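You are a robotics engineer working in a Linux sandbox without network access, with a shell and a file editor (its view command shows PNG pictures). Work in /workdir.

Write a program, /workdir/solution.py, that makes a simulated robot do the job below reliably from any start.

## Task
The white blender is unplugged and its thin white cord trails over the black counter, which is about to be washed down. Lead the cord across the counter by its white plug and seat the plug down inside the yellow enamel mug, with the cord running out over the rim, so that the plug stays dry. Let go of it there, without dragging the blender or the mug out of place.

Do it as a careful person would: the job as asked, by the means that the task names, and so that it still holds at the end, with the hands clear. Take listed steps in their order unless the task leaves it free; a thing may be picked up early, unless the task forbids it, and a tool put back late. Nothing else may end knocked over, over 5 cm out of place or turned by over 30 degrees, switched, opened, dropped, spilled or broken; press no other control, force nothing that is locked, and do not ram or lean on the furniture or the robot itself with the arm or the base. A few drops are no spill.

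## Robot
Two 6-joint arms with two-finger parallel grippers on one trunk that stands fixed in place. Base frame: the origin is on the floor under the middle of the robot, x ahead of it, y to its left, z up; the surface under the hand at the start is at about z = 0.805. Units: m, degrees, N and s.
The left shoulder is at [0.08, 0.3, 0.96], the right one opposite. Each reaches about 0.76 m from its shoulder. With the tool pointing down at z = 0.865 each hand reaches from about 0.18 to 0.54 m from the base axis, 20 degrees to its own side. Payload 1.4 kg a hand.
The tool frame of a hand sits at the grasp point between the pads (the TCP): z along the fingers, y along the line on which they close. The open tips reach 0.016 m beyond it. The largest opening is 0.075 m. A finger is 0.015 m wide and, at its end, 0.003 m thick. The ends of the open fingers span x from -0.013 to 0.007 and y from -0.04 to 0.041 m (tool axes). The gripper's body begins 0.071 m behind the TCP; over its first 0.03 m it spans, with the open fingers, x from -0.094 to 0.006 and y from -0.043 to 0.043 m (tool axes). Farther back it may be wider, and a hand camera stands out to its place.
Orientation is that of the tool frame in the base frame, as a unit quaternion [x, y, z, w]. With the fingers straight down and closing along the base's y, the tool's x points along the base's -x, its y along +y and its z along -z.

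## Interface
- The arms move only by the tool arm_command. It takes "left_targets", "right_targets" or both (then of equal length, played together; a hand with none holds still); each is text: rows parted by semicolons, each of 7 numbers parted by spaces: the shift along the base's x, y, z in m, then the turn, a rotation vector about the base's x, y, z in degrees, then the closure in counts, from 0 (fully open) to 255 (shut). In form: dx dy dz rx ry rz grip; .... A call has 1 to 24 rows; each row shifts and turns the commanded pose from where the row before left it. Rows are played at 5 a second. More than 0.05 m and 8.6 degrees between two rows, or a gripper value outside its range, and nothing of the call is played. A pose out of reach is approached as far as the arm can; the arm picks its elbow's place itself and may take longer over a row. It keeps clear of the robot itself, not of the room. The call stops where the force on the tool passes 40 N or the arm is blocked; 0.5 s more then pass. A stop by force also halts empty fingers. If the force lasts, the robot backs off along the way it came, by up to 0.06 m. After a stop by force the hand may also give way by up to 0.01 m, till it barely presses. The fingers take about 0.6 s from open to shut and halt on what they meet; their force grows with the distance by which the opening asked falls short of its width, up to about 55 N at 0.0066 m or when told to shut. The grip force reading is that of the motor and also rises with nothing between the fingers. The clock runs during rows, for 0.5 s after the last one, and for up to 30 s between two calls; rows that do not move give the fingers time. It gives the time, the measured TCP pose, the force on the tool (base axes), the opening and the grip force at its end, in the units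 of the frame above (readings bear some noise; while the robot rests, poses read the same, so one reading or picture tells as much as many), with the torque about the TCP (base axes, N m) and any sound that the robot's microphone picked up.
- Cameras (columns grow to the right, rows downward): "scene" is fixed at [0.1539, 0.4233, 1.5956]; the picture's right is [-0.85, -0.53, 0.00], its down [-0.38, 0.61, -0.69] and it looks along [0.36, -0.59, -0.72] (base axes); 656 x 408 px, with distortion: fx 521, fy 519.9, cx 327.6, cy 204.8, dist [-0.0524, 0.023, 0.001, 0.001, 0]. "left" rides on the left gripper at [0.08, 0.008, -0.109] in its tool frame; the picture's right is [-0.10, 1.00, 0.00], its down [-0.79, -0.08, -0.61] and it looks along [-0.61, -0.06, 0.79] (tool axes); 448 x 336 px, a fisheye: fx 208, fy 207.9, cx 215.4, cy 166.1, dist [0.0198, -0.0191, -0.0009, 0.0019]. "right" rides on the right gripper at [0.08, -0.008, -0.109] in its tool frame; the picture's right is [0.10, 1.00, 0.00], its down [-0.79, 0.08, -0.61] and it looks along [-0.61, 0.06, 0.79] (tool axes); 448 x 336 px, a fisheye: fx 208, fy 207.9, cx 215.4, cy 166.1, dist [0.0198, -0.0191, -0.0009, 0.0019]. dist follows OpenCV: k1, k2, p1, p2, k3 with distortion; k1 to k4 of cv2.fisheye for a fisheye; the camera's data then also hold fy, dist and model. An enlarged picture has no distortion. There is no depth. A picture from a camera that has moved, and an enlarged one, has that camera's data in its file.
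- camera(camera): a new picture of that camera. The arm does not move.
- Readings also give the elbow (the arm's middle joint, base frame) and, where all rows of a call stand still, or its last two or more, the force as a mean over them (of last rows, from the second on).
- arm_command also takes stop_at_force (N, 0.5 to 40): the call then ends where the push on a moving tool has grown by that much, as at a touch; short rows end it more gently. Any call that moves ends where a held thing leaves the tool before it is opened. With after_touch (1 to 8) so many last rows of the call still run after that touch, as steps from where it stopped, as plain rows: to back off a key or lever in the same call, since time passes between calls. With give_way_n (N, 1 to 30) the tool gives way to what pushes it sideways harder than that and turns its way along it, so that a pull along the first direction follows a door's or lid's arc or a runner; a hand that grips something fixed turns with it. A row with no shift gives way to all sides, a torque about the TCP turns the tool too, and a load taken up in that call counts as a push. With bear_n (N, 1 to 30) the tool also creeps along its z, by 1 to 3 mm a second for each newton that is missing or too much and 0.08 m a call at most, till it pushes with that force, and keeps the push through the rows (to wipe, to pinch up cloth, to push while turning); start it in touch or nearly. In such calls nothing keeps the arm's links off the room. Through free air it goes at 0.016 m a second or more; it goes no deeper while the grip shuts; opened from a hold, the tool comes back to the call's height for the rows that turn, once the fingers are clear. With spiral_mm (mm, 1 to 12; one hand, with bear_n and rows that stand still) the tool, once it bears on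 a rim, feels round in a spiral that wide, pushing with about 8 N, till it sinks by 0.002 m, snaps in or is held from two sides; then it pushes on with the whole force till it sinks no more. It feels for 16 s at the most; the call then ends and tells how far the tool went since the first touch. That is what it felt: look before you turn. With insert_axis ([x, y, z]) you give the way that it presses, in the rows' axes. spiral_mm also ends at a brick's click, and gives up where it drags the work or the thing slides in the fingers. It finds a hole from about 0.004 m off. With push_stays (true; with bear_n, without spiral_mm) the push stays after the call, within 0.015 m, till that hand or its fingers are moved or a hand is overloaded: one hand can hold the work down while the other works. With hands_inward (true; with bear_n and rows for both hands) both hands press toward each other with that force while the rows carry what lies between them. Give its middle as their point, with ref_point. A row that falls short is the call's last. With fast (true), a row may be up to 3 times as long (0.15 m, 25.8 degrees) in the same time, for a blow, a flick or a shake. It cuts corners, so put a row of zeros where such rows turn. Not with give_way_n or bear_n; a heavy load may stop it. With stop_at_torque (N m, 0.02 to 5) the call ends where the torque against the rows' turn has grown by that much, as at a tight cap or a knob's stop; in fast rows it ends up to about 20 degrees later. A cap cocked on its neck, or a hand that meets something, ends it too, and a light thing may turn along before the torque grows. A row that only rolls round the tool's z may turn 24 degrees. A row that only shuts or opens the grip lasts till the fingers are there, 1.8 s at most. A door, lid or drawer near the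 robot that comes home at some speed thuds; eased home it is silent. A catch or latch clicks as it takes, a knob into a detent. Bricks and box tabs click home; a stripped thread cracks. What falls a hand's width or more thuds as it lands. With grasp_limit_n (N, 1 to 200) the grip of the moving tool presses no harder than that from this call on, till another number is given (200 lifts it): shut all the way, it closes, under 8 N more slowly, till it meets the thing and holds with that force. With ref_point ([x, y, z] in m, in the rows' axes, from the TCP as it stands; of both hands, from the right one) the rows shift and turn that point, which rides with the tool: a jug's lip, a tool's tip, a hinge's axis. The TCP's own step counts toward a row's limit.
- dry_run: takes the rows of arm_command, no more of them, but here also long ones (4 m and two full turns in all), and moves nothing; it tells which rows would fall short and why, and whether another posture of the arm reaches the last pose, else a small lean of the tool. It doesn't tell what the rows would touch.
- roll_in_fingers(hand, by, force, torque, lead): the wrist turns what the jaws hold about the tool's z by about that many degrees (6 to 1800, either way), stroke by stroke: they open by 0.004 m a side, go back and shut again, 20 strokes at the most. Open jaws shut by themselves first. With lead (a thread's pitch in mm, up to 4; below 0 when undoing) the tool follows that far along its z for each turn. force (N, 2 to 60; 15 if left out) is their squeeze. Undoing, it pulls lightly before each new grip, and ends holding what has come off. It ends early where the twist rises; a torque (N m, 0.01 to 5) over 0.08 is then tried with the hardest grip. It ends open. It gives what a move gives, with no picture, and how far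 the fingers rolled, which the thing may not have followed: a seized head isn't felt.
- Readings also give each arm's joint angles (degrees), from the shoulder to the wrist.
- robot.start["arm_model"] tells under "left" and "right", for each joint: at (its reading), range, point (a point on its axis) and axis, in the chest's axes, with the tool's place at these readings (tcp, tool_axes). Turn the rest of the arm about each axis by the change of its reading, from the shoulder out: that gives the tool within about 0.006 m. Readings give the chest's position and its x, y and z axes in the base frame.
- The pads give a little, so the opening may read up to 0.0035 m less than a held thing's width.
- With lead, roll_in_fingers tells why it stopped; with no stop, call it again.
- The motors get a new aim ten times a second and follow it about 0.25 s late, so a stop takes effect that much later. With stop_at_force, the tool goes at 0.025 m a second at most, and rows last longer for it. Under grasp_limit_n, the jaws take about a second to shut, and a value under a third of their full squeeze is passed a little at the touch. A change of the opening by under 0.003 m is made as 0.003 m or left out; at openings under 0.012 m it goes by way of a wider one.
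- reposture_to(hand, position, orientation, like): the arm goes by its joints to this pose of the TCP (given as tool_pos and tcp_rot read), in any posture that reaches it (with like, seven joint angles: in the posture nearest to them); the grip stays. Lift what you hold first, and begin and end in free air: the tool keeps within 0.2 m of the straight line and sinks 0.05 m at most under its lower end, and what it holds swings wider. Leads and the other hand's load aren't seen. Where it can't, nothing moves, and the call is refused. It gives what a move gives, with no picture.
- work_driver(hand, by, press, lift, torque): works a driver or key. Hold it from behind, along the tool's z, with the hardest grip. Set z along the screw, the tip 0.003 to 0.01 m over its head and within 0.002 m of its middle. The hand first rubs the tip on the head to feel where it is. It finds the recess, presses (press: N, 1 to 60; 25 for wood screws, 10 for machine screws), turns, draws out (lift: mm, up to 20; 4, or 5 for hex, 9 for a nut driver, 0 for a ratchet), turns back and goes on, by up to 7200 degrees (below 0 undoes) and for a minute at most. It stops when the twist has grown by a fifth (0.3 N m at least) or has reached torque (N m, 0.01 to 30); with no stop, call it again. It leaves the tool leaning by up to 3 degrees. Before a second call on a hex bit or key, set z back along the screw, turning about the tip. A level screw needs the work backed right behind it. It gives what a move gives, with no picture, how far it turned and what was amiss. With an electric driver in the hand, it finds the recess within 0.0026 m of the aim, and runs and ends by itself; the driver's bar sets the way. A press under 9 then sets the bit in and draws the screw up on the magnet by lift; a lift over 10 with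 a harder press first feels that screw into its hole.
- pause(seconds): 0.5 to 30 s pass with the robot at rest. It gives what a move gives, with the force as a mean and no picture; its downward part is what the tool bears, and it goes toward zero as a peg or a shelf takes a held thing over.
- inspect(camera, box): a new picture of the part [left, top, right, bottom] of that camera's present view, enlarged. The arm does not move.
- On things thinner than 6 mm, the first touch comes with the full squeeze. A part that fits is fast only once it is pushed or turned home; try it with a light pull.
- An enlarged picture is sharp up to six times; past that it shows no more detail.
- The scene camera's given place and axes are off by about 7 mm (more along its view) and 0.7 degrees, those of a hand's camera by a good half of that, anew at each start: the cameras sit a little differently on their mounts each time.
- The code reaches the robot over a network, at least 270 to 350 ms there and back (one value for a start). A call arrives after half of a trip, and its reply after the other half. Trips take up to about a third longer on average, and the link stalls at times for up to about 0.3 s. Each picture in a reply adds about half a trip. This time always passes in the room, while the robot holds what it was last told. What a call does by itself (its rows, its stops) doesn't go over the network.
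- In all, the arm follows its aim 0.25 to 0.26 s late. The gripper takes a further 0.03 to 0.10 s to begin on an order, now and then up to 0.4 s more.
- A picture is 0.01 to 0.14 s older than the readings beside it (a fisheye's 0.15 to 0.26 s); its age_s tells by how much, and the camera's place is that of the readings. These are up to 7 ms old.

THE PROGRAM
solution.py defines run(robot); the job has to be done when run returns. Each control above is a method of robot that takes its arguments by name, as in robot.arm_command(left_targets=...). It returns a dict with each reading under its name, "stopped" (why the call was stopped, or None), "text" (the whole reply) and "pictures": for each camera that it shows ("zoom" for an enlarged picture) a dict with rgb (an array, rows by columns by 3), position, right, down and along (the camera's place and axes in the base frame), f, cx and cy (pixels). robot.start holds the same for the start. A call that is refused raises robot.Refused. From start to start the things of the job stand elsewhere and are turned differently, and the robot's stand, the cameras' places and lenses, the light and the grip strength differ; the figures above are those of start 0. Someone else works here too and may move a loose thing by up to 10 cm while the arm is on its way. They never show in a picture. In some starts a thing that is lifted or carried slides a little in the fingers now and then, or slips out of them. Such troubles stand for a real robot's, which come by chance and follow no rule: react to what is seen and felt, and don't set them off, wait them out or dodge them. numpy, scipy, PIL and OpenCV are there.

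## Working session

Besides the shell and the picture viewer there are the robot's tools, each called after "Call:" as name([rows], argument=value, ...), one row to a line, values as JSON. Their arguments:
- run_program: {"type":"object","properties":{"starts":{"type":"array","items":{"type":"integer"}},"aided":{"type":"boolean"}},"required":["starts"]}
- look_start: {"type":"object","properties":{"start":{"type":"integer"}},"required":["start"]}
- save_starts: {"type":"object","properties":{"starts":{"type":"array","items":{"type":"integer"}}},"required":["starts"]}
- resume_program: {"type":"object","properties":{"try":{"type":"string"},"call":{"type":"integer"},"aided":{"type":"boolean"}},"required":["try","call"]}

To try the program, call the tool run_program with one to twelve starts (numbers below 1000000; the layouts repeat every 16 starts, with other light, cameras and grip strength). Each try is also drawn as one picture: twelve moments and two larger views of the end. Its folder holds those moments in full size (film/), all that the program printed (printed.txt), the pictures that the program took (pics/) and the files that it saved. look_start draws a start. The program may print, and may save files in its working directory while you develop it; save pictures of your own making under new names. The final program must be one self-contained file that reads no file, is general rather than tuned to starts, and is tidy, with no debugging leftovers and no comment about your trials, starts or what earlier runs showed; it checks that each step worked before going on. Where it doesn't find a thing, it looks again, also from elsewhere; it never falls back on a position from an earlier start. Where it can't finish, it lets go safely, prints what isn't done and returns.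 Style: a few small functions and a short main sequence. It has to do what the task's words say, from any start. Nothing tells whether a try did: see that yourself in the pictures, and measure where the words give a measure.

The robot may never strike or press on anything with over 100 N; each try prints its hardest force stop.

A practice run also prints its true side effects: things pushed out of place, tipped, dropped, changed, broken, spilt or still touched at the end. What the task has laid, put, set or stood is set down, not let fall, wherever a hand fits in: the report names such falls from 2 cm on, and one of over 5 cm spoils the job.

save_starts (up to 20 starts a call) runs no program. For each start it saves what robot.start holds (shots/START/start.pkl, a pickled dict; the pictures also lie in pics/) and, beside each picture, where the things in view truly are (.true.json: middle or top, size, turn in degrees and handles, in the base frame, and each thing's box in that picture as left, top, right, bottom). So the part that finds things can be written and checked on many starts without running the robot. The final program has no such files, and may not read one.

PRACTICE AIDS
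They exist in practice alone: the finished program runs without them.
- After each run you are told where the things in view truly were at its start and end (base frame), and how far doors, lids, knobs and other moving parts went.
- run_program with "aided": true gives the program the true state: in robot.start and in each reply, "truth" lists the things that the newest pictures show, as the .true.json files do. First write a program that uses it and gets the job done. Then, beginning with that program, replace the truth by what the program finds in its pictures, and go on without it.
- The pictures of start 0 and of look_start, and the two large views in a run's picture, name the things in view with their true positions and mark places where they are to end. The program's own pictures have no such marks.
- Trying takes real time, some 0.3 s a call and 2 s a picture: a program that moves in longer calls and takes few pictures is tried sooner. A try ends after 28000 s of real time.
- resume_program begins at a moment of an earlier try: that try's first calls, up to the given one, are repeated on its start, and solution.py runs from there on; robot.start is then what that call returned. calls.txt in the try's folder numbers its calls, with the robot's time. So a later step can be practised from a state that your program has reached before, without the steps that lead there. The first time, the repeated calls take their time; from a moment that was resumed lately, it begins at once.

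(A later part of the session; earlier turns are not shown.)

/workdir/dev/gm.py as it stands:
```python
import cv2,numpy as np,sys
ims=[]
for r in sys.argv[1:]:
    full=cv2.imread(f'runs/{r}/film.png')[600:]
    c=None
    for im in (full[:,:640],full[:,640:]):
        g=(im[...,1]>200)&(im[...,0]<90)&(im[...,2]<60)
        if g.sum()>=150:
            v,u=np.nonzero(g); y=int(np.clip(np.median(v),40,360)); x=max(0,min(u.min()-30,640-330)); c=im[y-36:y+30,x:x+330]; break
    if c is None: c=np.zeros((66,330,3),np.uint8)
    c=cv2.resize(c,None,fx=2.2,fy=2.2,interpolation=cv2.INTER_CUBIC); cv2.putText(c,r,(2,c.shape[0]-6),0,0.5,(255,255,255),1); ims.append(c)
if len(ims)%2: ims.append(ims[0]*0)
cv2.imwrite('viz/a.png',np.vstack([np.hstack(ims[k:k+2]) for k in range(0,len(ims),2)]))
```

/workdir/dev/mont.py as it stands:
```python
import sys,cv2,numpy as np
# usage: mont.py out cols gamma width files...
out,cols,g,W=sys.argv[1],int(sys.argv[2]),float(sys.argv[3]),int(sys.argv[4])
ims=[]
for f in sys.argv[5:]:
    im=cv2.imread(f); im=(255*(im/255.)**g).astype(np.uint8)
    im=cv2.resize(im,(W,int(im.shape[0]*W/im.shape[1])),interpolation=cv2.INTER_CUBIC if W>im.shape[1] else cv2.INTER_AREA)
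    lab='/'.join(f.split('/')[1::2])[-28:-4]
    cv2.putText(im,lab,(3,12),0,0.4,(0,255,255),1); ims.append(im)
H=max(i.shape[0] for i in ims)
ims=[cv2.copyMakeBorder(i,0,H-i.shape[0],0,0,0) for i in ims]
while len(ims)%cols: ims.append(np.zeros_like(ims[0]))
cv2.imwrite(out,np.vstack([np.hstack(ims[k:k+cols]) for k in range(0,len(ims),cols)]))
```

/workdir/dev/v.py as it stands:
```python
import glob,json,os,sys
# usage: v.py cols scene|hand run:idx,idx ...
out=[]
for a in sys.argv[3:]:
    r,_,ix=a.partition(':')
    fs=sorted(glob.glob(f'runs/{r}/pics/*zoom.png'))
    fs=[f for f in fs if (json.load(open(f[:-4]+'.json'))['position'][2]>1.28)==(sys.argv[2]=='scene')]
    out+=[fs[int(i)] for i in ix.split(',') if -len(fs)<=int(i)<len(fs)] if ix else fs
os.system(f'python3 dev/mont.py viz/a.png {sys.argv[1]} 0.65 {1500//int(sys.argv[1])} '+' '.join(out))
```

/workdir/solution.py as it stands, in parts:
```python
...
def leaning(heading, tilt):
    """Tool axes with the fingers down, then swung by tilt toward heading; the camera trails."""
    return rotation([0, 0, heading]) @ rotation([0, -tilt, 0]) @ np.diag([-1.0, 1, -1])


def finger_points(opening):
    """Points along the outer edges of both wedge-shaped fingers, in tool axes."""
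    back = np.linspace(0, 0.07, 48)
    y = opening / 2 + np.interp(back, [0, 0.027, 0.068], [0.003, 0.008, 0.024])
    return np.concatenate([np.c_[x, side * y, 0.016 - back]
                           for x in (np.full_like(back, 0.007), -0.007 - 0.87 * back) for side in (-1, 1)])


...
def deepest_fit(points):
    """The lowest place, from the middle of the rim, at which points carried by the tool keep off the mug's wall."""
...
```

View /workdir/viz/a.png

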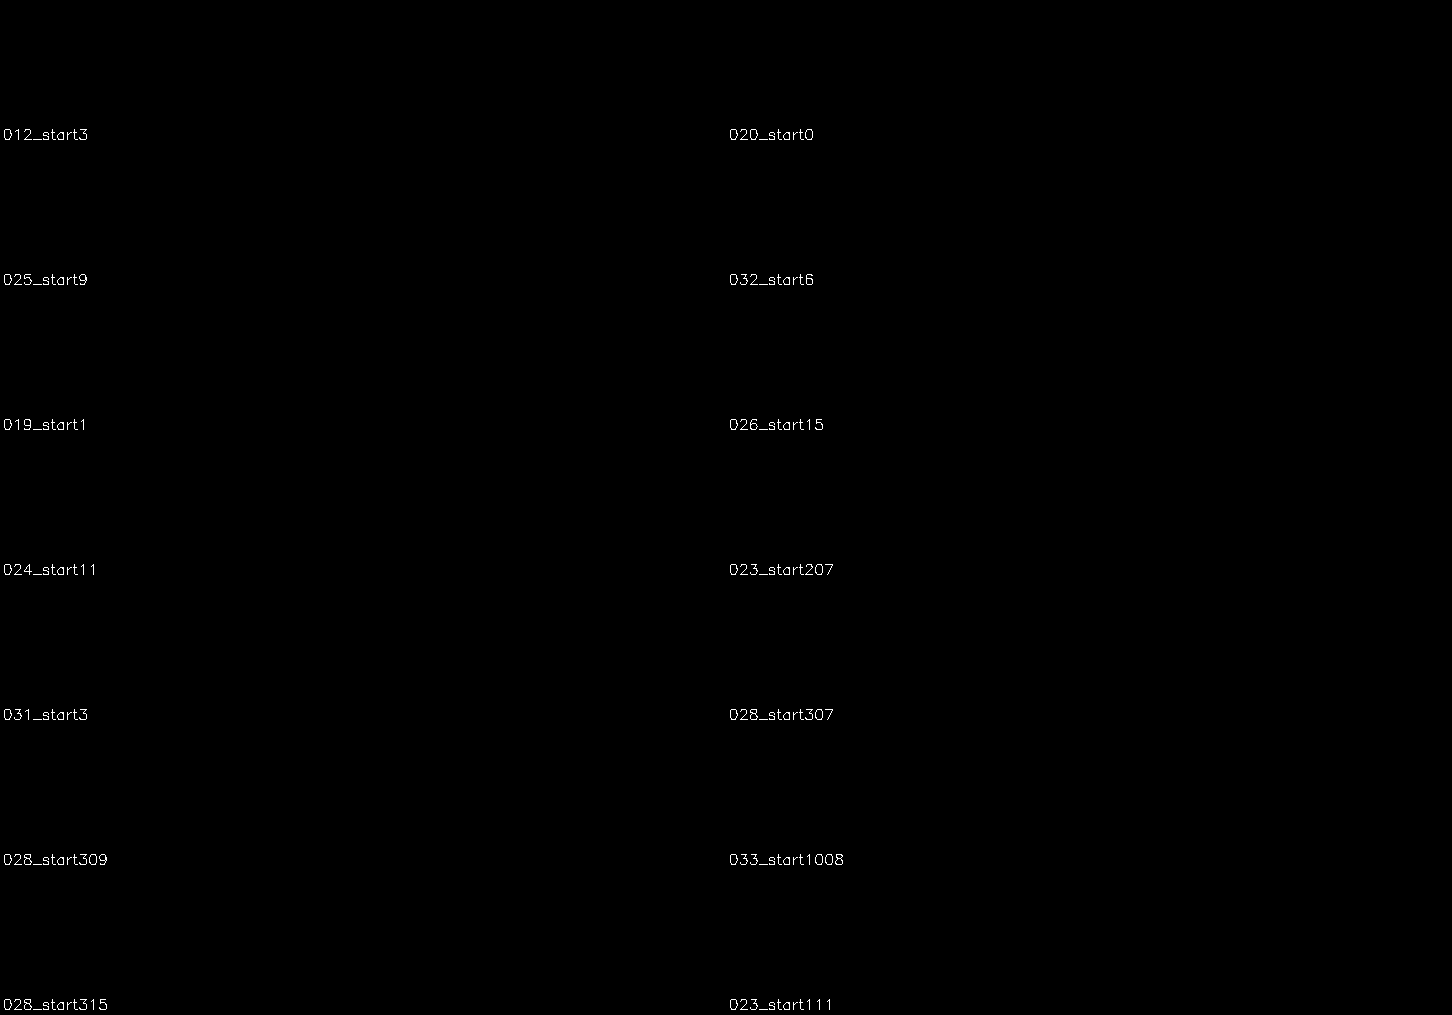

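```bash
cd /workdir && sed -i 's/g.sum()>=150/g.sum()>=20/' dev/gm.py && python3 dev/gm.py 012_start3 020_start0 025_start9 032_start6 019_start1 026_start15 024_start11 023_start207 031_start3 028_start307 028_start309 033_start1008 028_start315 023_start111
```

```text
(no output)
```

View /workdir/viz/a.png

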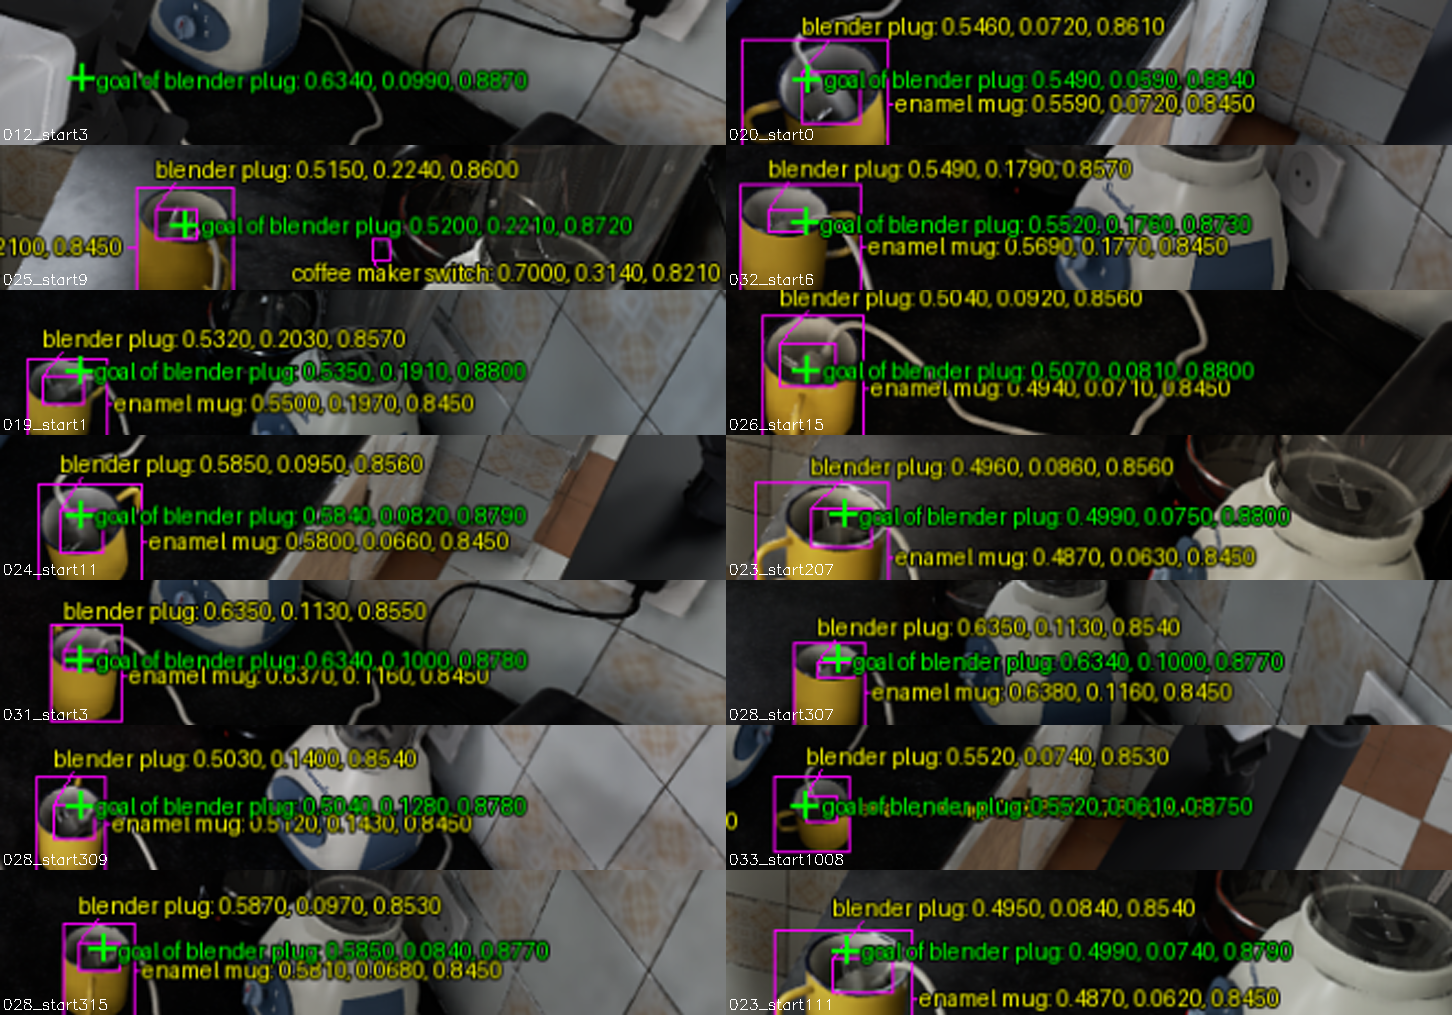

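```bash
cd /workdir && python3 -c "
import cv2,numpy as np,solution as S
print(cv2.minEnclosingCircle(np.zeros((0,2),np.float32)))
print(S.deepest_fit(S.finger_points(0.031)@S.leaning(30,75).T))
"; md5sum solution.py runs/033_start1006/solution.py
```

```text
((0.0, 0.0), 0.0)
[0.0071069  0.00410318 0.004     ]
9121bbb3fef22ec183027f6c70ab5290  solution.py
9121bbb3fef22ec183027f6c70ab5290  runs/033_start1006/solution.py
```

Call:
run_program(starts=[2010,2011,2012,2013,2019,2022,2035,2038,2054,2070,2056,2063])

```text
start 2010: the program ran to its end; ended at 95 s after 58 calls; force stops 0; side effects: none; picture: runs/034_start2010/film.png
truly, at the start (base frame, m): blender plug middle [0.6, -0.103, 0.822], turned 81.0 degrees; enamel mug middle [0.621, 0.059, 0.845], turned 42.0 degrees; corner cupboard door bolt middle [0.422, 0.26, 0.657], slid to 0.0 (shut 0.0, open 0.03); slice of bread middle [0.499, -0.52, 0.825]; slice of bread middle [0.499, -0.52, 0.812]; corner cupboard latch middle [0.42, 0.183, 0.604], turned to -0.0 degrees (shut 0.0, open 90.0); coffee maker switch middle [0.75, 0.264, 0.821], turned to -12.0 degrees (shut -12.0, open 12.0); aluminium beaker middle [0.57, -0.635, 0.86], turned -90.0 degrees; sandwich press switch middle [0.679, -0.58, 0.833], turned to -7.0 degrees (shut -7.0, open 7.0); coffee carafe middle [0.812, 0.261, 0.904], turned -144.0 degrees; sandwich press plate middle [0.793, -0.47, 0.898], turned to -0.0 degrees (shut 0.0, open 100.0); blender dial middle [0.753, 0.051, 0.872], turned to 0.0 degrees (shut 0.0, open 100.0)
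truly, at the end (base frame, m): blender plug middle [0.6, 0.061, 0.839], turned -164.0 degrees; enamel mug middle [0.621, 0.06, 0.845], turned 40.0 degrees; slice of bread middle [0.499, -0.52, 0.825]; slice of bread middle [0.499, -0.52, 0.812]; aluminium beaker middle [0.57, -0.635, 0.86], turned -90.0 degrees; aluminium beaker middle [0.56, -0.72, 0.86], turned -90.0 degrees
truly, parts that move: corner cupboard door bolt slides from 0 (shut) to 30 (open) mm: 0 at the start, 0 to 0 on the way, 0 at the end; corner cupboard latch turns from 0 (shut) to 90 (open) degrees: -0 at the start, -0 to -0 on the way, -0 at the end; coffee maker switch turns from -12 (shut) to 12 (open) degrees: -12 at the start, -12 to -12 on the way, -12 at the end; sandwich press switch turns from -7 (shut) to 7 (open) degrees: -7 at the start, -7 to -7 on the way, -7 at the end; sandwich press plate turns from 0 (shut) to 100 (open) degrees: -0 at the start, -0 to -0 on the way, -0 at the end; blender dial turns from 0 (shut) to 100 (open) degrees: 0 at the start, 0 to 0 on the way, 0 at the end; blender rotor turns from 0 (shut) to 360 (open) degrees: 0 at the start, 0 to 0 on the way, 0 at the end; coffee maker lid turns from 0 (shut) to 93 (open) degrees: -0 at the start, -0 to -0 on the way, -0 at the end
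The plug is in the mug.

start 2011: the program ran to its end; ended at 93 s after 57 calls; force stops 0; side effects: none; picture: runs/034_start2011/film.png
truly, at the start (base frame, m): blender plug middle [0.6, -0.153, 0.822], turned 95.0 degrees; enamel mug middle [0.582, 0.065, 0.845], turned -102.0 degrees; corner cupboard door bolt middle [0.422, 0.21, 0.657], slid to 0.0 (shut 0.0, open 0.03); slice of bread middle [0.499, -0.57, 0.825]; slice of bread middle [0.499, -0.57, 0.812]; corner cupboard latch middle [0.42, 0.133, 0.604], turned to -0.0 degrees (shut 0.0, open 90.0); coffee maker switch middle [0.75, 0.214, 0.821], turned to -12.0 degrees (shut -12.0, open 12.0); aluminium beaker middle [0.57, -0.685, 0.86], turned -90.0 degrees; coffee carafe middle [0.812, 0.211, 0.904], turned -144.0 degrees; sandwich press switch middle [0.679, -0.63, 0.833], turned to -7.0 degrees (shut -7.0, open 7.0)
truly, at the end (base frame, m): blender plug middle [0.587, 0.097, 0.853], turned -164.0 degrees; enamel mug middle [0.58, 0.068, 0.845], turned -107.0 degrees; slice of bread middle [0.499, -0.57, 0.825]; slice of bread middle [0.499, -0.57, 0.812]; aluminium beaker middle [0.57, -0.685, 0.86], turned -90.0 degrees
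truly, parts that move: corner cupboard door bolt slides from 0 (shut) to 30 (open) mm: 0 at the start, 0 to 0 on the way, 0 at the end; corner cupboard latch turns from 0 (shut) to 90 (open) degrees: -0 at the start, -0 to -0 on the way, -0 at the end; coffee maker switch turns from -12 (shut) to 12 (open) degrees: -12 at the start, -12 to -12 on the way, -12 at the end; sandwich press switch turns from -7 (shut) to 7 (open) degrees: -7 at the start, -7 to -7 on the way, -7 at the end; blender dial turns from 0 (shut) to 100 (open) degrees: 0 at the start, 0 to 0 on the way, 0 at the end; blender rotor turns from 0 (shut) to 360 (open) degrees: 0 at the start, 0 to 0 on the way, 0 at the end; sandwich press plate turns from 0 (shut) to 100 (open) degrees: -0 at the start, -0 to -0 on the way, -0 at the end; coffee maker lid turns from 0 (shut) to 93 (open) degrees: -0 at the start, -0 to -0 on the way, -0 at the end
The plug is in the mug.

start 2012: the program ran to its end; ended at 97 s after 57 calls; force stops 0; side effects: none; picture: runs/034_start2012/film.png
truly, at the start (base frame, m): blender plug middle [0.55, -0.053, 0.822], turned 95.0 degrees; enamel mug middle [0.461, 0.229, 0.845], turned -158.0 degrees; slice of bread middle [0.449, -0.47, 0.825]; slice of bread middle [0.449, -0.47, 0.812]; corner cupboard door bolt middle [0.372, 0.31, 0.657], slid to 0.0 (shut 0.0, open 0.03); corner cupboard latch middle [0.37, 0.233, 0.604], turned to -0.0 degrees (shut 0.0, open 90.0); aluminium beaker middle [0.52, -0.585, 0.86], turned -90.0 degrees; coffee maker switch middle [0.7, 0.314, 0.821], turned to -12.0 degrees (shut -12.0, open 12.0); sandwich press switch middle [0.629, -0.53, 0.833], turned to -7.0 degrees (shut -7.0, open 7.0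); sandwich press plate middle [0.743, -0.42, 0.898], turned to -0.0 degrees (shut 0.0, open 100.0); blender dial middle [0.703, 0.101, 0.872], turned to 0.0 degrees (shut 0.0, open 100.0); coffee carafe middle [0.762, 0.311, 0.904], turned -144.0 degrees; aluminium beaker middle [0.51, -0.67, 0.86], turned -90.0 degrees; sandwich press middle [0.766, -0.42, 0.839], turned -90.0 degrees; coffee maker middle [0.81, 0.329, 0.955], turned -82.0 degrees; blender cord middle [0.79, -0.108, 0.815]
truly, at the end (base frame, m): blender plug middle [0.475, 0.25, 0.85], turned -151.0 degrees; enamel mug middle [0.46, 0.232, 0.845], turned -161.0 degrees; slice of bread middle [0.449, -0.47, 0.825]; slice of bread middle [0.449, -0.47, 0.812]; aluminium beaker middle [0.52, -0.585, 0.86], turned -90.0 degrees; aluminium beaker middle [0.51, -0.67, 0.86], turned -90.0 degrees; sandwich press switch middle [0.629, -0.53, 0.833], turned to -7.0 degrees (shut -7.0, open 7.0); sandwich press plate middle [0.743, -0.42, 0.898], turned to -0.0 degrees (shut 0.0, open 100.0)
truly, parts that move: corner cupboard door bolt slides from 0 (shut) to 30 (open) mm: 0 at the start, 0 to 0 on the way, 0 at the end; corner cupboard latch turns from 0 (shut) to 90 (open) degrees: -0 at the start, -0 to -0 on the way, -0 at the end; coffee maker switch turns from -12 (shut) to 12 (open) degrees: -12 at the start, -12 to -12 on the way, -12 at the end; sandwich press switch turns from -7 (shut) to 7 (open) degrees: -7 at the start, -7 to -7 on the way, -7 at the end; sandwich press plate turns from 0 (shut) to 100 (open) degrees: -0 at the start, -0 to -0 on the way, -0 at the end; blender dial turns from 0 (shut) to 100 (open) degrees: 0 at the start, 0 to 0 on the way, 0 at the end; blender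 rotor turns from 0 (shut) to 360 (open) degrees: 0 at the start, 0 to 0 on the way, 0 at the end; coffee maker lid turns from 0 (shut) to 93 (open) degrees: -0 at the start, -0 to -0 on the way, -0 at the end
The plug is in the mug.

start 2013: the program ran to its end; ended at 86 s after 55 calls; force stops 0; side effects: none; picture: runs/034_start2013/film.png
truly, at the start (base frame, m): blender plug middle [0.65, -0.153, 0.822], turned 81.0 degrees; enamel mug middle [0.682, -0.041, 0.845], turned -26.0 degrees; corner cupboard door bolt middle [0.472, 0.21, 0.657], slid to 0.0 (shut 0.0, open 0.03); slice of bread middle [0.549, -0.57, 0.825]; slice of bread middle [0.549, -0.57, 0.812]; corner cupboard latch middle [0.47, 0.133, 0.604], turned to -0.0 degrees (shut 0.0, open 90.0); coffee maker switch middle [0.8, 0.214, 0.821], turned to -12.0 degrees (shut -12.0, open 12.0); aluminium beaker middle [0.62, -0.685, 0.86], turned -90.0 degrees
truly, at the end (base frame, m): blender plug middle [0.658, -0.021, 0.841], turned -163.0 degrees; enamel mug middle [0.68, -0.041, 0.845], turned -28.0 degrees; slice of bread middle [0.549, -0.57, 0.825]; slice of bread middle [0.549, -0.57, 0.812]; aluminium beaker middle [0.62, -0.685, 0.86], turned -90.0 degrees
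truly, parts that move: corner cupboard door bolt slides from 0 (shut) to 30 (open) mm: 0 at the start, 0 to 0 on the way, 0 at the end; corner cupboard latch turns from 0 (shut) to 90 (open) degrees: -0 at the start, -0 to -0 on the way, -0 at the end; coffee maker switch turns from -12 (shut) to 12 (open) degrees: -12 at the start, -12 to -12 on the way, -12 at the end; blender dial turns from 0 (shut) to 100 (open) degrees: 0 at the start, 0 to 0 on the way, 0 at the end; blender rotor turns from 0 (shut) to 360 (open) degrees: 0 at the start, 0 to 0 on the way, 0 at the end; sandwich press plate turns from 0 (shut) to 100 (open) degrees: -0 at the start, -0 to -0 on the way, -0 at the end; coffee maker lid turns from 0 (shut) to 93 (open) degrees: -0 at the start, -0 to -0 on the way, -0 at the end
The plug is in the mug.

start 2019: the program ran to its end; ended at 131 s after 80 calls; force stops 0; side effects: none; picture: runs/034_start2019/film.png
truly, at the start (base frame, m): blender plug middle [0.65, -0.053, 0.822], turned 106.0 degrees; enamel mug middle [0.637, 0.114, 0.845], turned 82.0 degrees; slice of bread middle [0.549, -0.47, 0.825]; slice of bread middle [0.549, -0.47, 0.812]; corner cupboard door bolt middle [0.472, 0.31, 0.657], slid to 0.0 (shut 0.0, open 0.03); corner cupboard latch middle [0.47, 0.233, 0.604], turned to -0.0 degrees (shut 0.0, open 90.0); aluminium beaker middle [0.62, -0.585, 0.86], turned -90.0 degrees; sandwich press switch middle [0.729, -0.53, 0.833], turned to -7.0 degrees (shut -7.0, open 7.0); coffee maker switch middle [0.8, 0.314, 0.821], turned to -12.0 degrees (shut -12.0, open 12.0); aluminium beaker middle [0.61, -0.67, 0.86], turned -90.0 degrees
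truly, at the end (base frame, m): blender plug middle [0.635, 0.113, 0.854], turned -158.0 degrees; enamel mug middle [0.638, 0.117, 0.845], turned 78.0 degrees; slice of bread middle [0.549, -0.47, 0.825]; slice of bread middle [0.549, -0.47, 0.812]; aluminium beaker middle [0.62, -0.585, 0.86], turned -90.0 degrees; aluminium beaker middle [0.61, -0.67, 0.86], turned -90.0 degrees
truly, parts that move: corner cupboard door bolt slides from 0 (shut) to 30 (open) mm: 0 at the start, 0 to 0 on the way, 0 at the end; corner cupboard latch turns from 0 (shut) to 90 (open) degrees: -0 at the start, -0 to -0 on the way, -0 at the end; sandwich press switch turns from -7 (shut) to 7 (open) degrees: -7 at the start, -7 to -7 on the way, -7 at the end; coffee maker switch turns from -12 (shut) to 12 (open) degrees: -12 at the start, -12 to -12 on the way, -12 at the end; blender dial turns from 0 (shut) to 100 (open) degrees: 0 at the start, 0 to 0 on the way, 0 at the end; blender rotor turns from 0 (shut) to 360 (open) degrees: 0 at the start, 0 to 0 on the way, 0 at the end; sandwich press plate turns from 0 (shut) to 100 (open) degrees: -0 at the start, -0 to -0 on the way, -0 at the end; coffee maker lid turns from 0 (shut) to 93 (open) degrees: -0 at the start, -0 to -0 on the way, -0 at the end
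Trying again: stopped in row 6 (right hand): the held thing left the tool; the commanded pose is now the measured one
The plug is in the mug.

start 2022: the program ran to its end; ended at 99 s after 60 calls; force stops 0; side effects: none; picture: runs/034_start2022/film.png
truly, at the start (base frame, m): blender plug middle [0.65, -0.053, 0.822], turned 95.0 degrees; enamel mug middle [0.569, 0.177, 0.845], turned 3.0 degrees; corner cupboard door bolt middle [0.472, 0.31, 0.657], slid to 0.0 (shut 0.0, open 0.03); slice of bread middle [0.549, -0.47, 0.825]; slice of bread middle [0.549, -0.47, 0.812]; corner cupboard latch middle [0.47, 0.233, 0.604], turned to -0.0 degrees (shut 0.0, open 90.0); aluminium beaker middle [0.62, -0.585, 0.86], turned -90.0 degrees; coffee maker switch middle [0.8, 0.314, 0.821], turned to -12.0 degrees (shut -12.0, open 12.0); sandwich press switch middle [0.729, -0.53, 0.833], turned to -7.0 degrees (shut -7.0, open 7.0); aluminium beaker middle [0.61, -0.67, 0.86], turned -90.0 degrees
truly, at the end (base frame, m): blender plug middle [0.549, 0.191, 0.849], turned -149.0 degrees; enamel mug middle [0.571, 0.177, 0.845], turned -5.0 degrees; slice of bread middle [0.549, -0.47, 0.825]; slice of bread middle [0.549, -0.47, 0.812]; aluminium beaker middle [0.62, -0.585, 0.86], turned -90.0 degrees; aluminium beaker middle [0.61, -0.67, 0.86], turned -90.0 degrees
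truly, parts that move: corner cupboard door bolt slides from 0 (shut) to 30 (open) mm: 0 at the start, 0 to 0 on the way, 0 at the end; corner cupboard latch turns from 0 (shut) to 90 (open) degrees: -0 at the start, -0 to -0 on the way, -0 at the end; coffee maker switch turns from -12 (shut) to 12 (open) degrees: -12 at the start, -12 to -12 on the way, -12 at the end; sandwich press switch turns from -7 (shut) to 7 (open) degrees: -7 at the start, -7 to -7 on the way, -7 at the end; blender dial turns from 0 (shut) to 100 (open) degrees: 0 at the start, 0 to 0 on the way, 0 at the end; blender rotor turns from 0 (shut) to 360 (open) degrees: 0 at the start, 0 to 0 on the way, 0 at the end; sandwich press plate turns from 0 (shut) to 100 (open) degrees: -0 at the start, -0 to -0 on the way, -0 at the end; coffee maker lid turns from 0 (shut) to 93 (open) degrees: -0 at the start, -0 to -0 on the way, -0 at the end
The plug is in the mug.

start 2035: the program ran to its end; ended at 92 s after 57 calls; force stops 0; side effects: none; picture: runs/034_start2035/film.png
truly, at the start (base frame, m): blender plug middle [0.65, -0.053, 0.822], turned 106.0 degrees; enamel mug middle [0.637, 0.114, 0.845], turned 82.0 degrees; slice of bread middle [0.549, -0.47, 0.825]; slice of bread middle [0.549, -0.47, 0.812]; corner cupboard door bolt middle [0.472, 0.31, 0.657], slid to 0.0 (shut 0.0, open 0.03); corner cupboard latch middle [0.47, 0.233, 0.604], turned to -0.0 degrees (shut 0.0, open 90.0); aluminium beaker middle [0.62, -0.585, 0.86], turned -90.0 degrees; sandwich press switch middle [0.729, -0.53, 0.833], turned to -7.0 degrees (shut -7.0, open 7.0); coffee maker switch middle [0.8, 0.314, 0.821], turned to -12.0 degrees (shut -12.0, open 12.0);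 aluminium beaker middle [0.61, -0.67, 0.86], turned -90.0 degrees
truly, at the end (base frame, m): blender plug middle [0.635, 0.113, 0.853], turned -158.0 degrees; enamel mug middle [0.637, 0.116, 0.845], turned 79.0 degrees; slice of bread middle [0.549, -0.47, 0.825]; slice of bread middle [0.549, -0.47, 0.812]; aluminium beaker middle [0.62, -0.585, 0.86], turned -90.0 degrees; aluminium beaker middle [0.61, -0.67, 0.86], turned -90.0 degrees
truly, parts that move: corner cupboard door bolt slides from 0 (shut) to 30 (open) mm: 0 at the start, 0 to 0 on the way, 0 at the end; corner cupboard latch turns from 0 (shut) to 90 (open) degrees: -0 at the start, -0 to -0 on the way, -0 at the end; sandwich press switch turns from -7 (shut) to 7 (open) degrees: -7 at the start, -7 to -7 on the way, -7 at the end; coffee maker switch turns from -12 (shut) to 12 (open) degrees: -12 at the start, -12 to -12 on the way, -12 at the end; blender dial turns from 0 (shut) to 100 (open) degrees: 0 at the start, 0 to 0 on the way, 0 at the end; blender rotor turns from 0 (shut) to 360 (open) degrees: 0 at the start, 0 to 0 on the way, 0 at the end; sandwich press plate turns from 0 (shut) to 100 (open) degrees: -0 at the start, -0 to -0 on the way, -0 at the end; coffee maker lid turns from 0 (shut) to 93 (open) degrees: -0 at the start, -0 to -0 on the way, -0 at the end
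The plug is in the mug.

start 2038: the program ran to its end; ended at 137 s after 81 calls; force stops 0; side effects: none; picture: runs/034_start2038/film.png
truly, at the start (base frame, m): blender plug middle [0.65, -0.053, 0.822], turned 95.0 degrees; enamel mug middle [0.569, 0.177, 0.845], turned 3.0 degrees; slice of bread middle [0.549, -0.47, 0.825]; corner cupboard door bolt middle [0.472, 0.31, 0.657], slid to 0.0 (shut 0.0, open 0.03); slice of bread middle [0.549, -0.47, 0.812]; corner cupboard latch middle [0.47, 0.233, 0.604], turned to -0.0 degrees (shut 0.0, open 90.0); aluminium beaker middle [0.62, -0.585, 0.86], turned -90.0 degrees; coffee maker switch middle [0.8, 0.314, 0.821], turned to -12.0 degrees (shut -12.0, open 12.0); sandwich press switch middle [0.729, -0.53, 0.833], turned to -7.0 degrees (shut -7.0, open 7.0); aluminium beaker middle [0.61, -0.67, 0.86], turned -90.0 degrees
truly, at the end (base frame, m): blender plug middle [0.551, 0.192, 0.851], turned -150.0 degrees; enamel mug middle [0.572, 0.179, 0.845], turned -6.0 degrees; slice of bread middle [0.549, -0.47, 0.825]; slice of bread middle [0.549, -0.47, 0.812]; aluminium beaker middle [0.62, -0.585, 0.86], turned -90.0 degrees; aluminium beaker middle [0.61, -0.67, 0.86], turned -90.0 degrees
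truly, parts that move: corner cupboard door bolt slides from 0 (shut) to 30 (open) mm: 0 at the start, 0 to 0 on the way, 0 at the end; corner cupboard latch turns from 0 (shut) to 90 (open) degrees: -0 at the start, -0 to -0 on the way, -0 at the end; coffee maker switch turns from -12 (shut) to 12 (open) degrees: -12 at the start, -12 to -12 on the way, -12 at the end; sandwich press switch turns from -7 (shut) to 7 (open) degrees: -7 at the start, -7 to -7 on the way, -7 at the end; blender dial turns from 0 (shut) to 100 (open) degrees: 0 at the start, 0 to 0 on the way, 0 at the end; blender rotor turns from 0 (shut) to 360 (open) degrees: 0 at the start, 0 to 0 on the way, 0 at the end; sandwich press plate turns from 0 (shut) to 100 (open) degrees: -0 at the start, -0 to -0 on the way, -0 at the end; coffee maker lid turns from 0 (shut) to 93 (open) degrees: -0 at the start, -0 to -0 on the way, -0 at the end
Trying again: stopped in row 4 (right hand): the held thing left the tool; the commanded pose is now the measured one
The plug is in the mug.

start 2054: the program ran to its end; ended at 97 s after 58 calls; force stops 0; side effects: none; picture: runs/034_start2054/film.png
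truly, at the start (base frame, m): blender plug middle [0.65, -0.053, 0.822], turned 95.0 degrees; enamel mug middle [0.569, 0.177, 0.845], turned 3.0 degrees; corner cupboard door bolt middle [0.472, 0.31, 0.657], slid to 0.0 (shut 0.0, open 0.03); slice of bread middle [0.549, -0.47, 0.825]; slice of bread middle [0.549, -0.47, 0.812]; corner cupboard latch middle [0.47, 0.233, 0.604], turned to -0.0 degrees (shut 0.0, open 90.0); aluminium beaker middle [0.62, -0.585, 0.86], turned -90.0 degrees; coffee maker switch middle [0.8, 0.314, 0.821], turned to -12.0 degrees (shut -12.0, open 12.0); sandwich press switch middle [0.729, -0.53, 0.833], turned to -7.0 degrees (shut -7.0, open 7.0); aluminium beaker middle [0.61, -0.67, 0.86], turned -90.0 degrees
truly, at the end (base frame, m): blender plug middle [0.546, 0.188, 0.848], turned -148.0 degrees; enamel mug middle [0.568, 0.176, 0.845], turned -1.0 degrees; slice of bread middle [0.549, -0.47, 0.825]; slice of bread middle [0.549, -0.47, 0.812]; aluminium beaker middle [0.62, -0.585, 0.86], turned -90.0 degrees; aluminium beaker middle [0.61, -0.67, 0.86], turned -90.0 degrees
truly, parts that move: corner cupboard door bolt slides from 0 (shut) to 30 (open) mm: 0 at the start, 0 to 0 on the way, 0 at the end; corner cupboard latch turns from 0 (shut) to 90 (open) degrees: -0 at the start, -0 to -0 on the way, -0 at the end; coffee maker switch turns from -12 (shut) to 12 (open) degrees: -12 at the start, -12 to -12 on the way, -12 at the end; sandwich press switch turns from -7 (shut) to 7 (open) degrees: -7 at the start, -7 to -7 on the way, -7 at the end; blender dial turns from 0 (shut) to 100 (open) degrees: 0 at the start, 0 to 0 on the way, 0 at the end; blender rotor turns from 0 (shut) to 360 (open) degrees: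 0 at the start, 0 to 0 on the way, 0 at the end; sandwich press plate turns from 0 (shut) to 100 (open) degrees: -0 at the start, -0 to -0 on the way, -0 at the end; coffee maker lid turns from 0 (shut) to 93 (open) degrees: -0 at the start, -0 to -0 on the way, -0 at the end
The plug is in the mug.

start 2070: the program ran to its end; ended at 96 s after 58 calls; force stops 0; side effects: none; picture: runs/034_start2070/film.png
truly, at the start (base frame, m): blender plug middle [0.65, -0.053, 0.822], turned 95.0 degrees; enamel mug middle [0.569, 0.177, 0.845], turned 3.0 degrees; slice of bread middle [0.549, -0.47, 0.825]; corner cupboard door bolt middle [0.472, 0.31, 0.657], slid to 0.0 (shut 0.0, open 0.03); slice of bread middle [0.549, -0.47, 0.812]; corner cupboard latch middle [0.47, 0.233, 0.604], turned to -0.0 degrees (shut 0.0, open 90.0); aluminium beaker middle [0.62, -0.585, 0.86], turned -90.0 degrees; coffee maker switch middle [0.8, 0.314, 0.821], turned to -12.0 degrees (shut -12.0, open 12.0); sandwich press switch middle [0.729, -0.53, 0.833], turned to -7.0 degrees (shut -7.0, open 7.0); aluminium beaker middle [0.61, -0.67, 0.86], turned -90.0 degrees
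truly, at the end (base frame, m): blender plug middle [0.549, 0.191, 0.85], turned -149.0 degrees; enamel mug middle [0.57, 0.178, 0.845], turned -4.0 degrees; slice of bread middle [0.549, -0.47, 0.825]; slice of bread middle [0.549, -0.47, 0.812]; aluminium beaker middle [0.62, -0.585, 0.86], turned -90.0 degrees; aluminium beaker middle [0.61, -0.67, 0.86], turned -90.0 degrees
truly, parts that move: corner cupboard door bolt slides from 0 (shut) to 30 (open) mm: 0 at the start, 0 to 0 on the way, 0 at the end; corner cupboard latch turns from 0 (shut) to 90 (open) degrees: -0 at the start, -0 to -0 on the way, -0 at the end; coffee maker switch turns from -12 (shut) to 12 (open) degrees: -12 at the start, -12 to -12 on the way, -12 at the end; sandwich press switch turns from -7 (shut) to 7 (open) degrees: -7 at the start, -7 to -7 on the way, -7 at the end; blender dial turns from 0 (shut) to 100 (open) degrees: 0 at the start, 0 to 0 on the way, 0 at the end; blender rotor turns from 0 (shut) to 360 (open) degrees: 0 at the start, 0 to 0 on the way, 0 at the end; sandwich press plate turns from 0 (shut) to 100 (open) degrees: -0 at the start, -0 to -0 on the way, -0 at the end; coffee maker lid turns from 0 (shut) to 93 (open) degrees: -0 at the start, -0 to -0 on the way, -0 at the end
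The plug is in the mug.

start 2056: the program ran to its end; ended at 95 s after 58 calls; force stops 0; side effects: none; picture: runs/034_start2056/film.png
truly, at the start (base frame, m): blender plug middle [0.55, -0.102, 0.822], turned -78.0 degrees; enamel mug middle [0.613, -0.001, 0.845], turned -134.0 degrees; corner cupboard door bolt middle [0.372, 0.26, 0.657], slid to 0.0 (shut 0.0, open 0.03); slice of bread middle [0.449, -0.52, 0.825]; slice of bread middle [0.449, -0.52, 0.812]; corner cupboard latch middle [0.37, 0.183, 0.604], turned to -0.0 degrees (shut 0.0, open 90.0); coffee maker switch middle [0.7, 0.264, 0.821], turned to -12.0 degrees (shut -12.0, open 12.0); aluminium beaker middle [0.52, -0.635, 0.86], turned -90.0 degrees; sandwich press switch middle [0.629, -0.58, 0.833], turned to -7.0 degrees (shut -7.0, open 7.0); coffee carafe middle [0.762, 0.261, 0.904], turned -144.0 degrees; sandwich press plate middle [0.743, -0.47, 0.898], turned to -0.0 degrees (shut 0.0, open 100.0); blender dial middle [0.703, 0.051, 0.872], turned to 0.0 degrees (shut 0.0, open 100.0); sandwich press middle [0.766, -0.47, 0.839], turned -90.0 degrees; blender cord middle [0.71, -0.004, 0.831]; aluminium beaker middle [0.51, -0.72, 0.86], turned -90.0 degrees; coffee maker middle [0.81, 0.279, 0.955], turned -82.0 degrees
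truly, at the end (base frame, m): blender plug middle [0.624, 0.005, 0.833], turned 156.0 degrees; enamel mug middle [0.612, -0.002, 0.845], turned -135.0 degrees; slice of bread middle [0.449, -0.52, 0.825]; slice of bread middle [0.449, -0.52, 0.812]; aluminium beaker middle [0.52, -0.635, 0.86], turned -90.0 degrees; aluminium beaker middle [0.51, -0.72, 0.86], turned -90.0 degrees; sandwich press switch middle [0.629, -0.58, 0.833], turned to -7.0 degrees (shut -7.0, open 7.0); sandwich press plate middle [0.743, -0.47, 0.898], turned to -0.0 degrees (shut 0.0, open 100.0)
truly, parts that move: corner cupboard door bolt slides from 0 (shut) to 30 (open) mm: 0 at the start, 0 to 0 on the way, 0 at the end; corner cupboard latch turns from 0 (shut) to 90 (open) degrees: -0 at the start, -0 to -0 on the way, -0 at the end; coffee maker switch turns from -12 (shut) to 12 (open) degrees: -12 at the start, -12 to -12 on the way, -12 at the end; sandwich press switch turns from -7 (shut) to 7 (open) degrees: -7 at the start, -7 to -7 on the way, -7 at the end; sandwich press plate turns from 0 (shut) to 100 (open) degrees: -0 at the start, -0 to -0 on the way, -0 at the end; blender dial turns from 0 (shut) to 100 (open) degrees: 0 at the start, 0 to 0 on the way, 0 at the end; blender rotor turns from 0 (shut) to 360 (open) degrees: 0 at the start, 0 to 0 on the way, 0 at the end; coffee maker lid turns from 0 (shut) to 93 (open) degrees: -0 at the start, -0 to -0 on the way, -0 at the end
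The plug is in the mug.

start 2063: the program ran to its end; ended at 96 s after 57 calls; force stops 0; side effects: none; picture: runs/034_start2063/film.png
truly, at the start (base frame, m): blender plug middle [0.6, -0.053, 0.822], turned 95.0 degrees; enamel mug middle [0.488, 0.057, 0.845], turned -129.0 degrees; slice of bread middle [0.499, -0.47, 0.825]; slice of bread middle [0.499, -0.47, 0.812]; corner cupboard door bolt middle [0.422, 0.31, 0.657], slid to 0.0 (shut 0.0, open 0.03); corner cupboard latch middle [0.42, 0.233, 0.604], turned to -0.0 degrees (shut 0.0, open 90.0); aluminium beaker middle [0.57, -0.585, 0.86], turned -90.0 degrees; coffee maker switch middle [0.75, 0.314, 0.821], turned to -12.0 degrees (shut -12.0, open 12.0); sandwich press switch middle [0.679, -0.53, 0.833], turned to -7.0 degrees (shut -7.0, open 7.0); blender dial middle [0.753, 0.101, 0.872], turned to 0.0 degrees (shut 0.0, open 100.0); aluminium beaker middle [0.56, -0.67, 0.86], turned -90.0 degrees; sandwich press plate middle [0.793, -0.42, 0.898], turned to -0.0 degrees (shut 0.0, open 100.0); coffee carafe middle [0.812, 0.311, 0.904], turned -144.0 degrees; sandwich press middle [0.816, -0.42, 0.839], turned -90.0 degrees
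truly, at the end (base frame, m): blender plug middle [0.495, 0.084, 0.854], turned -135.0 degrees; enamel mug middle [0.487, 0.061, 0.845], turned -134.0 degrees; slice of bread middle [0.499, -0.47, 0.825]; slice of bread middle [0.499, -0.47, 0.812]; aluminium beaker middle [0.57, -0.585, 0.86], turned -90.0 degrees; aluminium beaker middle [0.56, -0.67, 0.86], turned -90.0 degrees; sandwich press switch middle [0.679, -0.53, 0.833], turned to -7.0 degrees (shut -7.0, open 7.0)
truly, parts that move: corner cupboard door bolt slides from 0 (shut) to 30 (open) mm: 0 at the start, 0 to 0 on the way, 0 at the end; corner cupboard latch turns from 0 (shut) to 90 (open) degrees: -0 at the start, -0 to -0 on the way, -0 at the end; coffee maker switch turns from -12 (shut) to 12 (open) degrees: -12 at the start, -12 to -12 on the way, -12 at the end; sandwich press switch turns from -7 (shut) to 7 (open) degrees: -7 at the start, -7 to -7 on the way, -7 at the end; blender dial turns from 0 (shut) to 100 (open) degrees: 0 at the start, 0 to 0 on the way, 0 at the end; sandwich press plate turns from 0 (shut) to 100 (open) degrees: -0 at the start, -0 to -0 on the way, -0 at the end; blender rotor turns from 0 (shut) to 360 (open) degrees: 0 at the start, 0 to 0 on the way, 0 at the end; coffee maker lid turns from 0 (shut) to 93 (open) degrees: -0 at the start, -0 to -0 on the way, -0 at the end
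The plug is in the mug.
```

```bash
cd /workdir && python3 dev/v.py 6 hand $(for s in 2010 2011 2012 2013 2019 2022 2035 2038 2054 2070 2056 2063; do echo 034_start$s:-1; done) 034_start2019:5,6 034_start2035:6 034_start2038:6,7 034_start2054:7
```

```text
(no output)
```

View /workdir/viz/a.png

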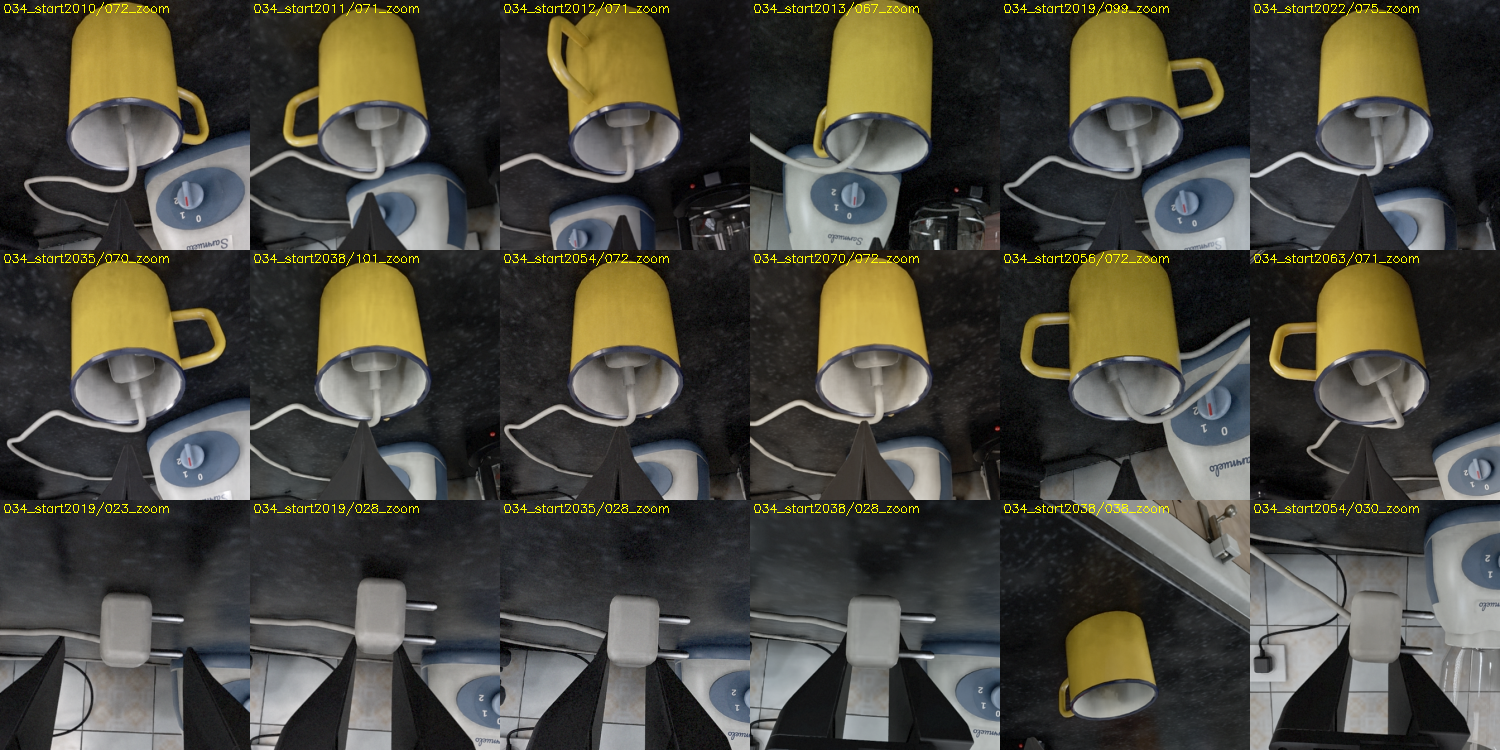

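```bash
cd /workdir && md5sum solution.py runs/033_start1006/solution.py runs/034_start2063/solution.py && grep -nE "log\(|snap\(|keep\(|truth|pickle|open\(|sleep|TODO" solution.py; grep -n "# " solution.py | grep -v -- "-----"; grep -n "^import\|^from" solution.py
```

```text
9121bbb3fef22ec183027f6c70ab5290  solution.py
9121bbb3fef22ec183027f6c70ab5290  runs/033_start1006/solution.py
9121bbb3fef22ec183027f6c70ab5290  runs/034_start2063/solution.py
12:CARRY = 0.97                            # height at which the hand and the plug pass over the mug
17:# The plug's origin is the middle of its block; x points to the cord, y along the pins.
20:PLUG_PARTS = [(CORNERS * (PLUG_HALF - 0.0057), 0.0057),           # each part: points, and a radius round them
26:FINGER_CORNER = np.array([0.007, 0, 0.016])                       # end of the fingers' straight edge, in tool axes
28:# The mug's origin is the middle of its rim.
33:# Ways to take the plug, the plainest first: the opening, and the hand's lean to the side and along the cord.
2:from collections import namedtuple
3:from contextlib import suppress
5:import cv2
6:import numpy as np
7:from scipy.ndimage import map_coordinates
8:from scipy.optimize import least_squares
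9:from scipy.spatial.transform import Rotation
```

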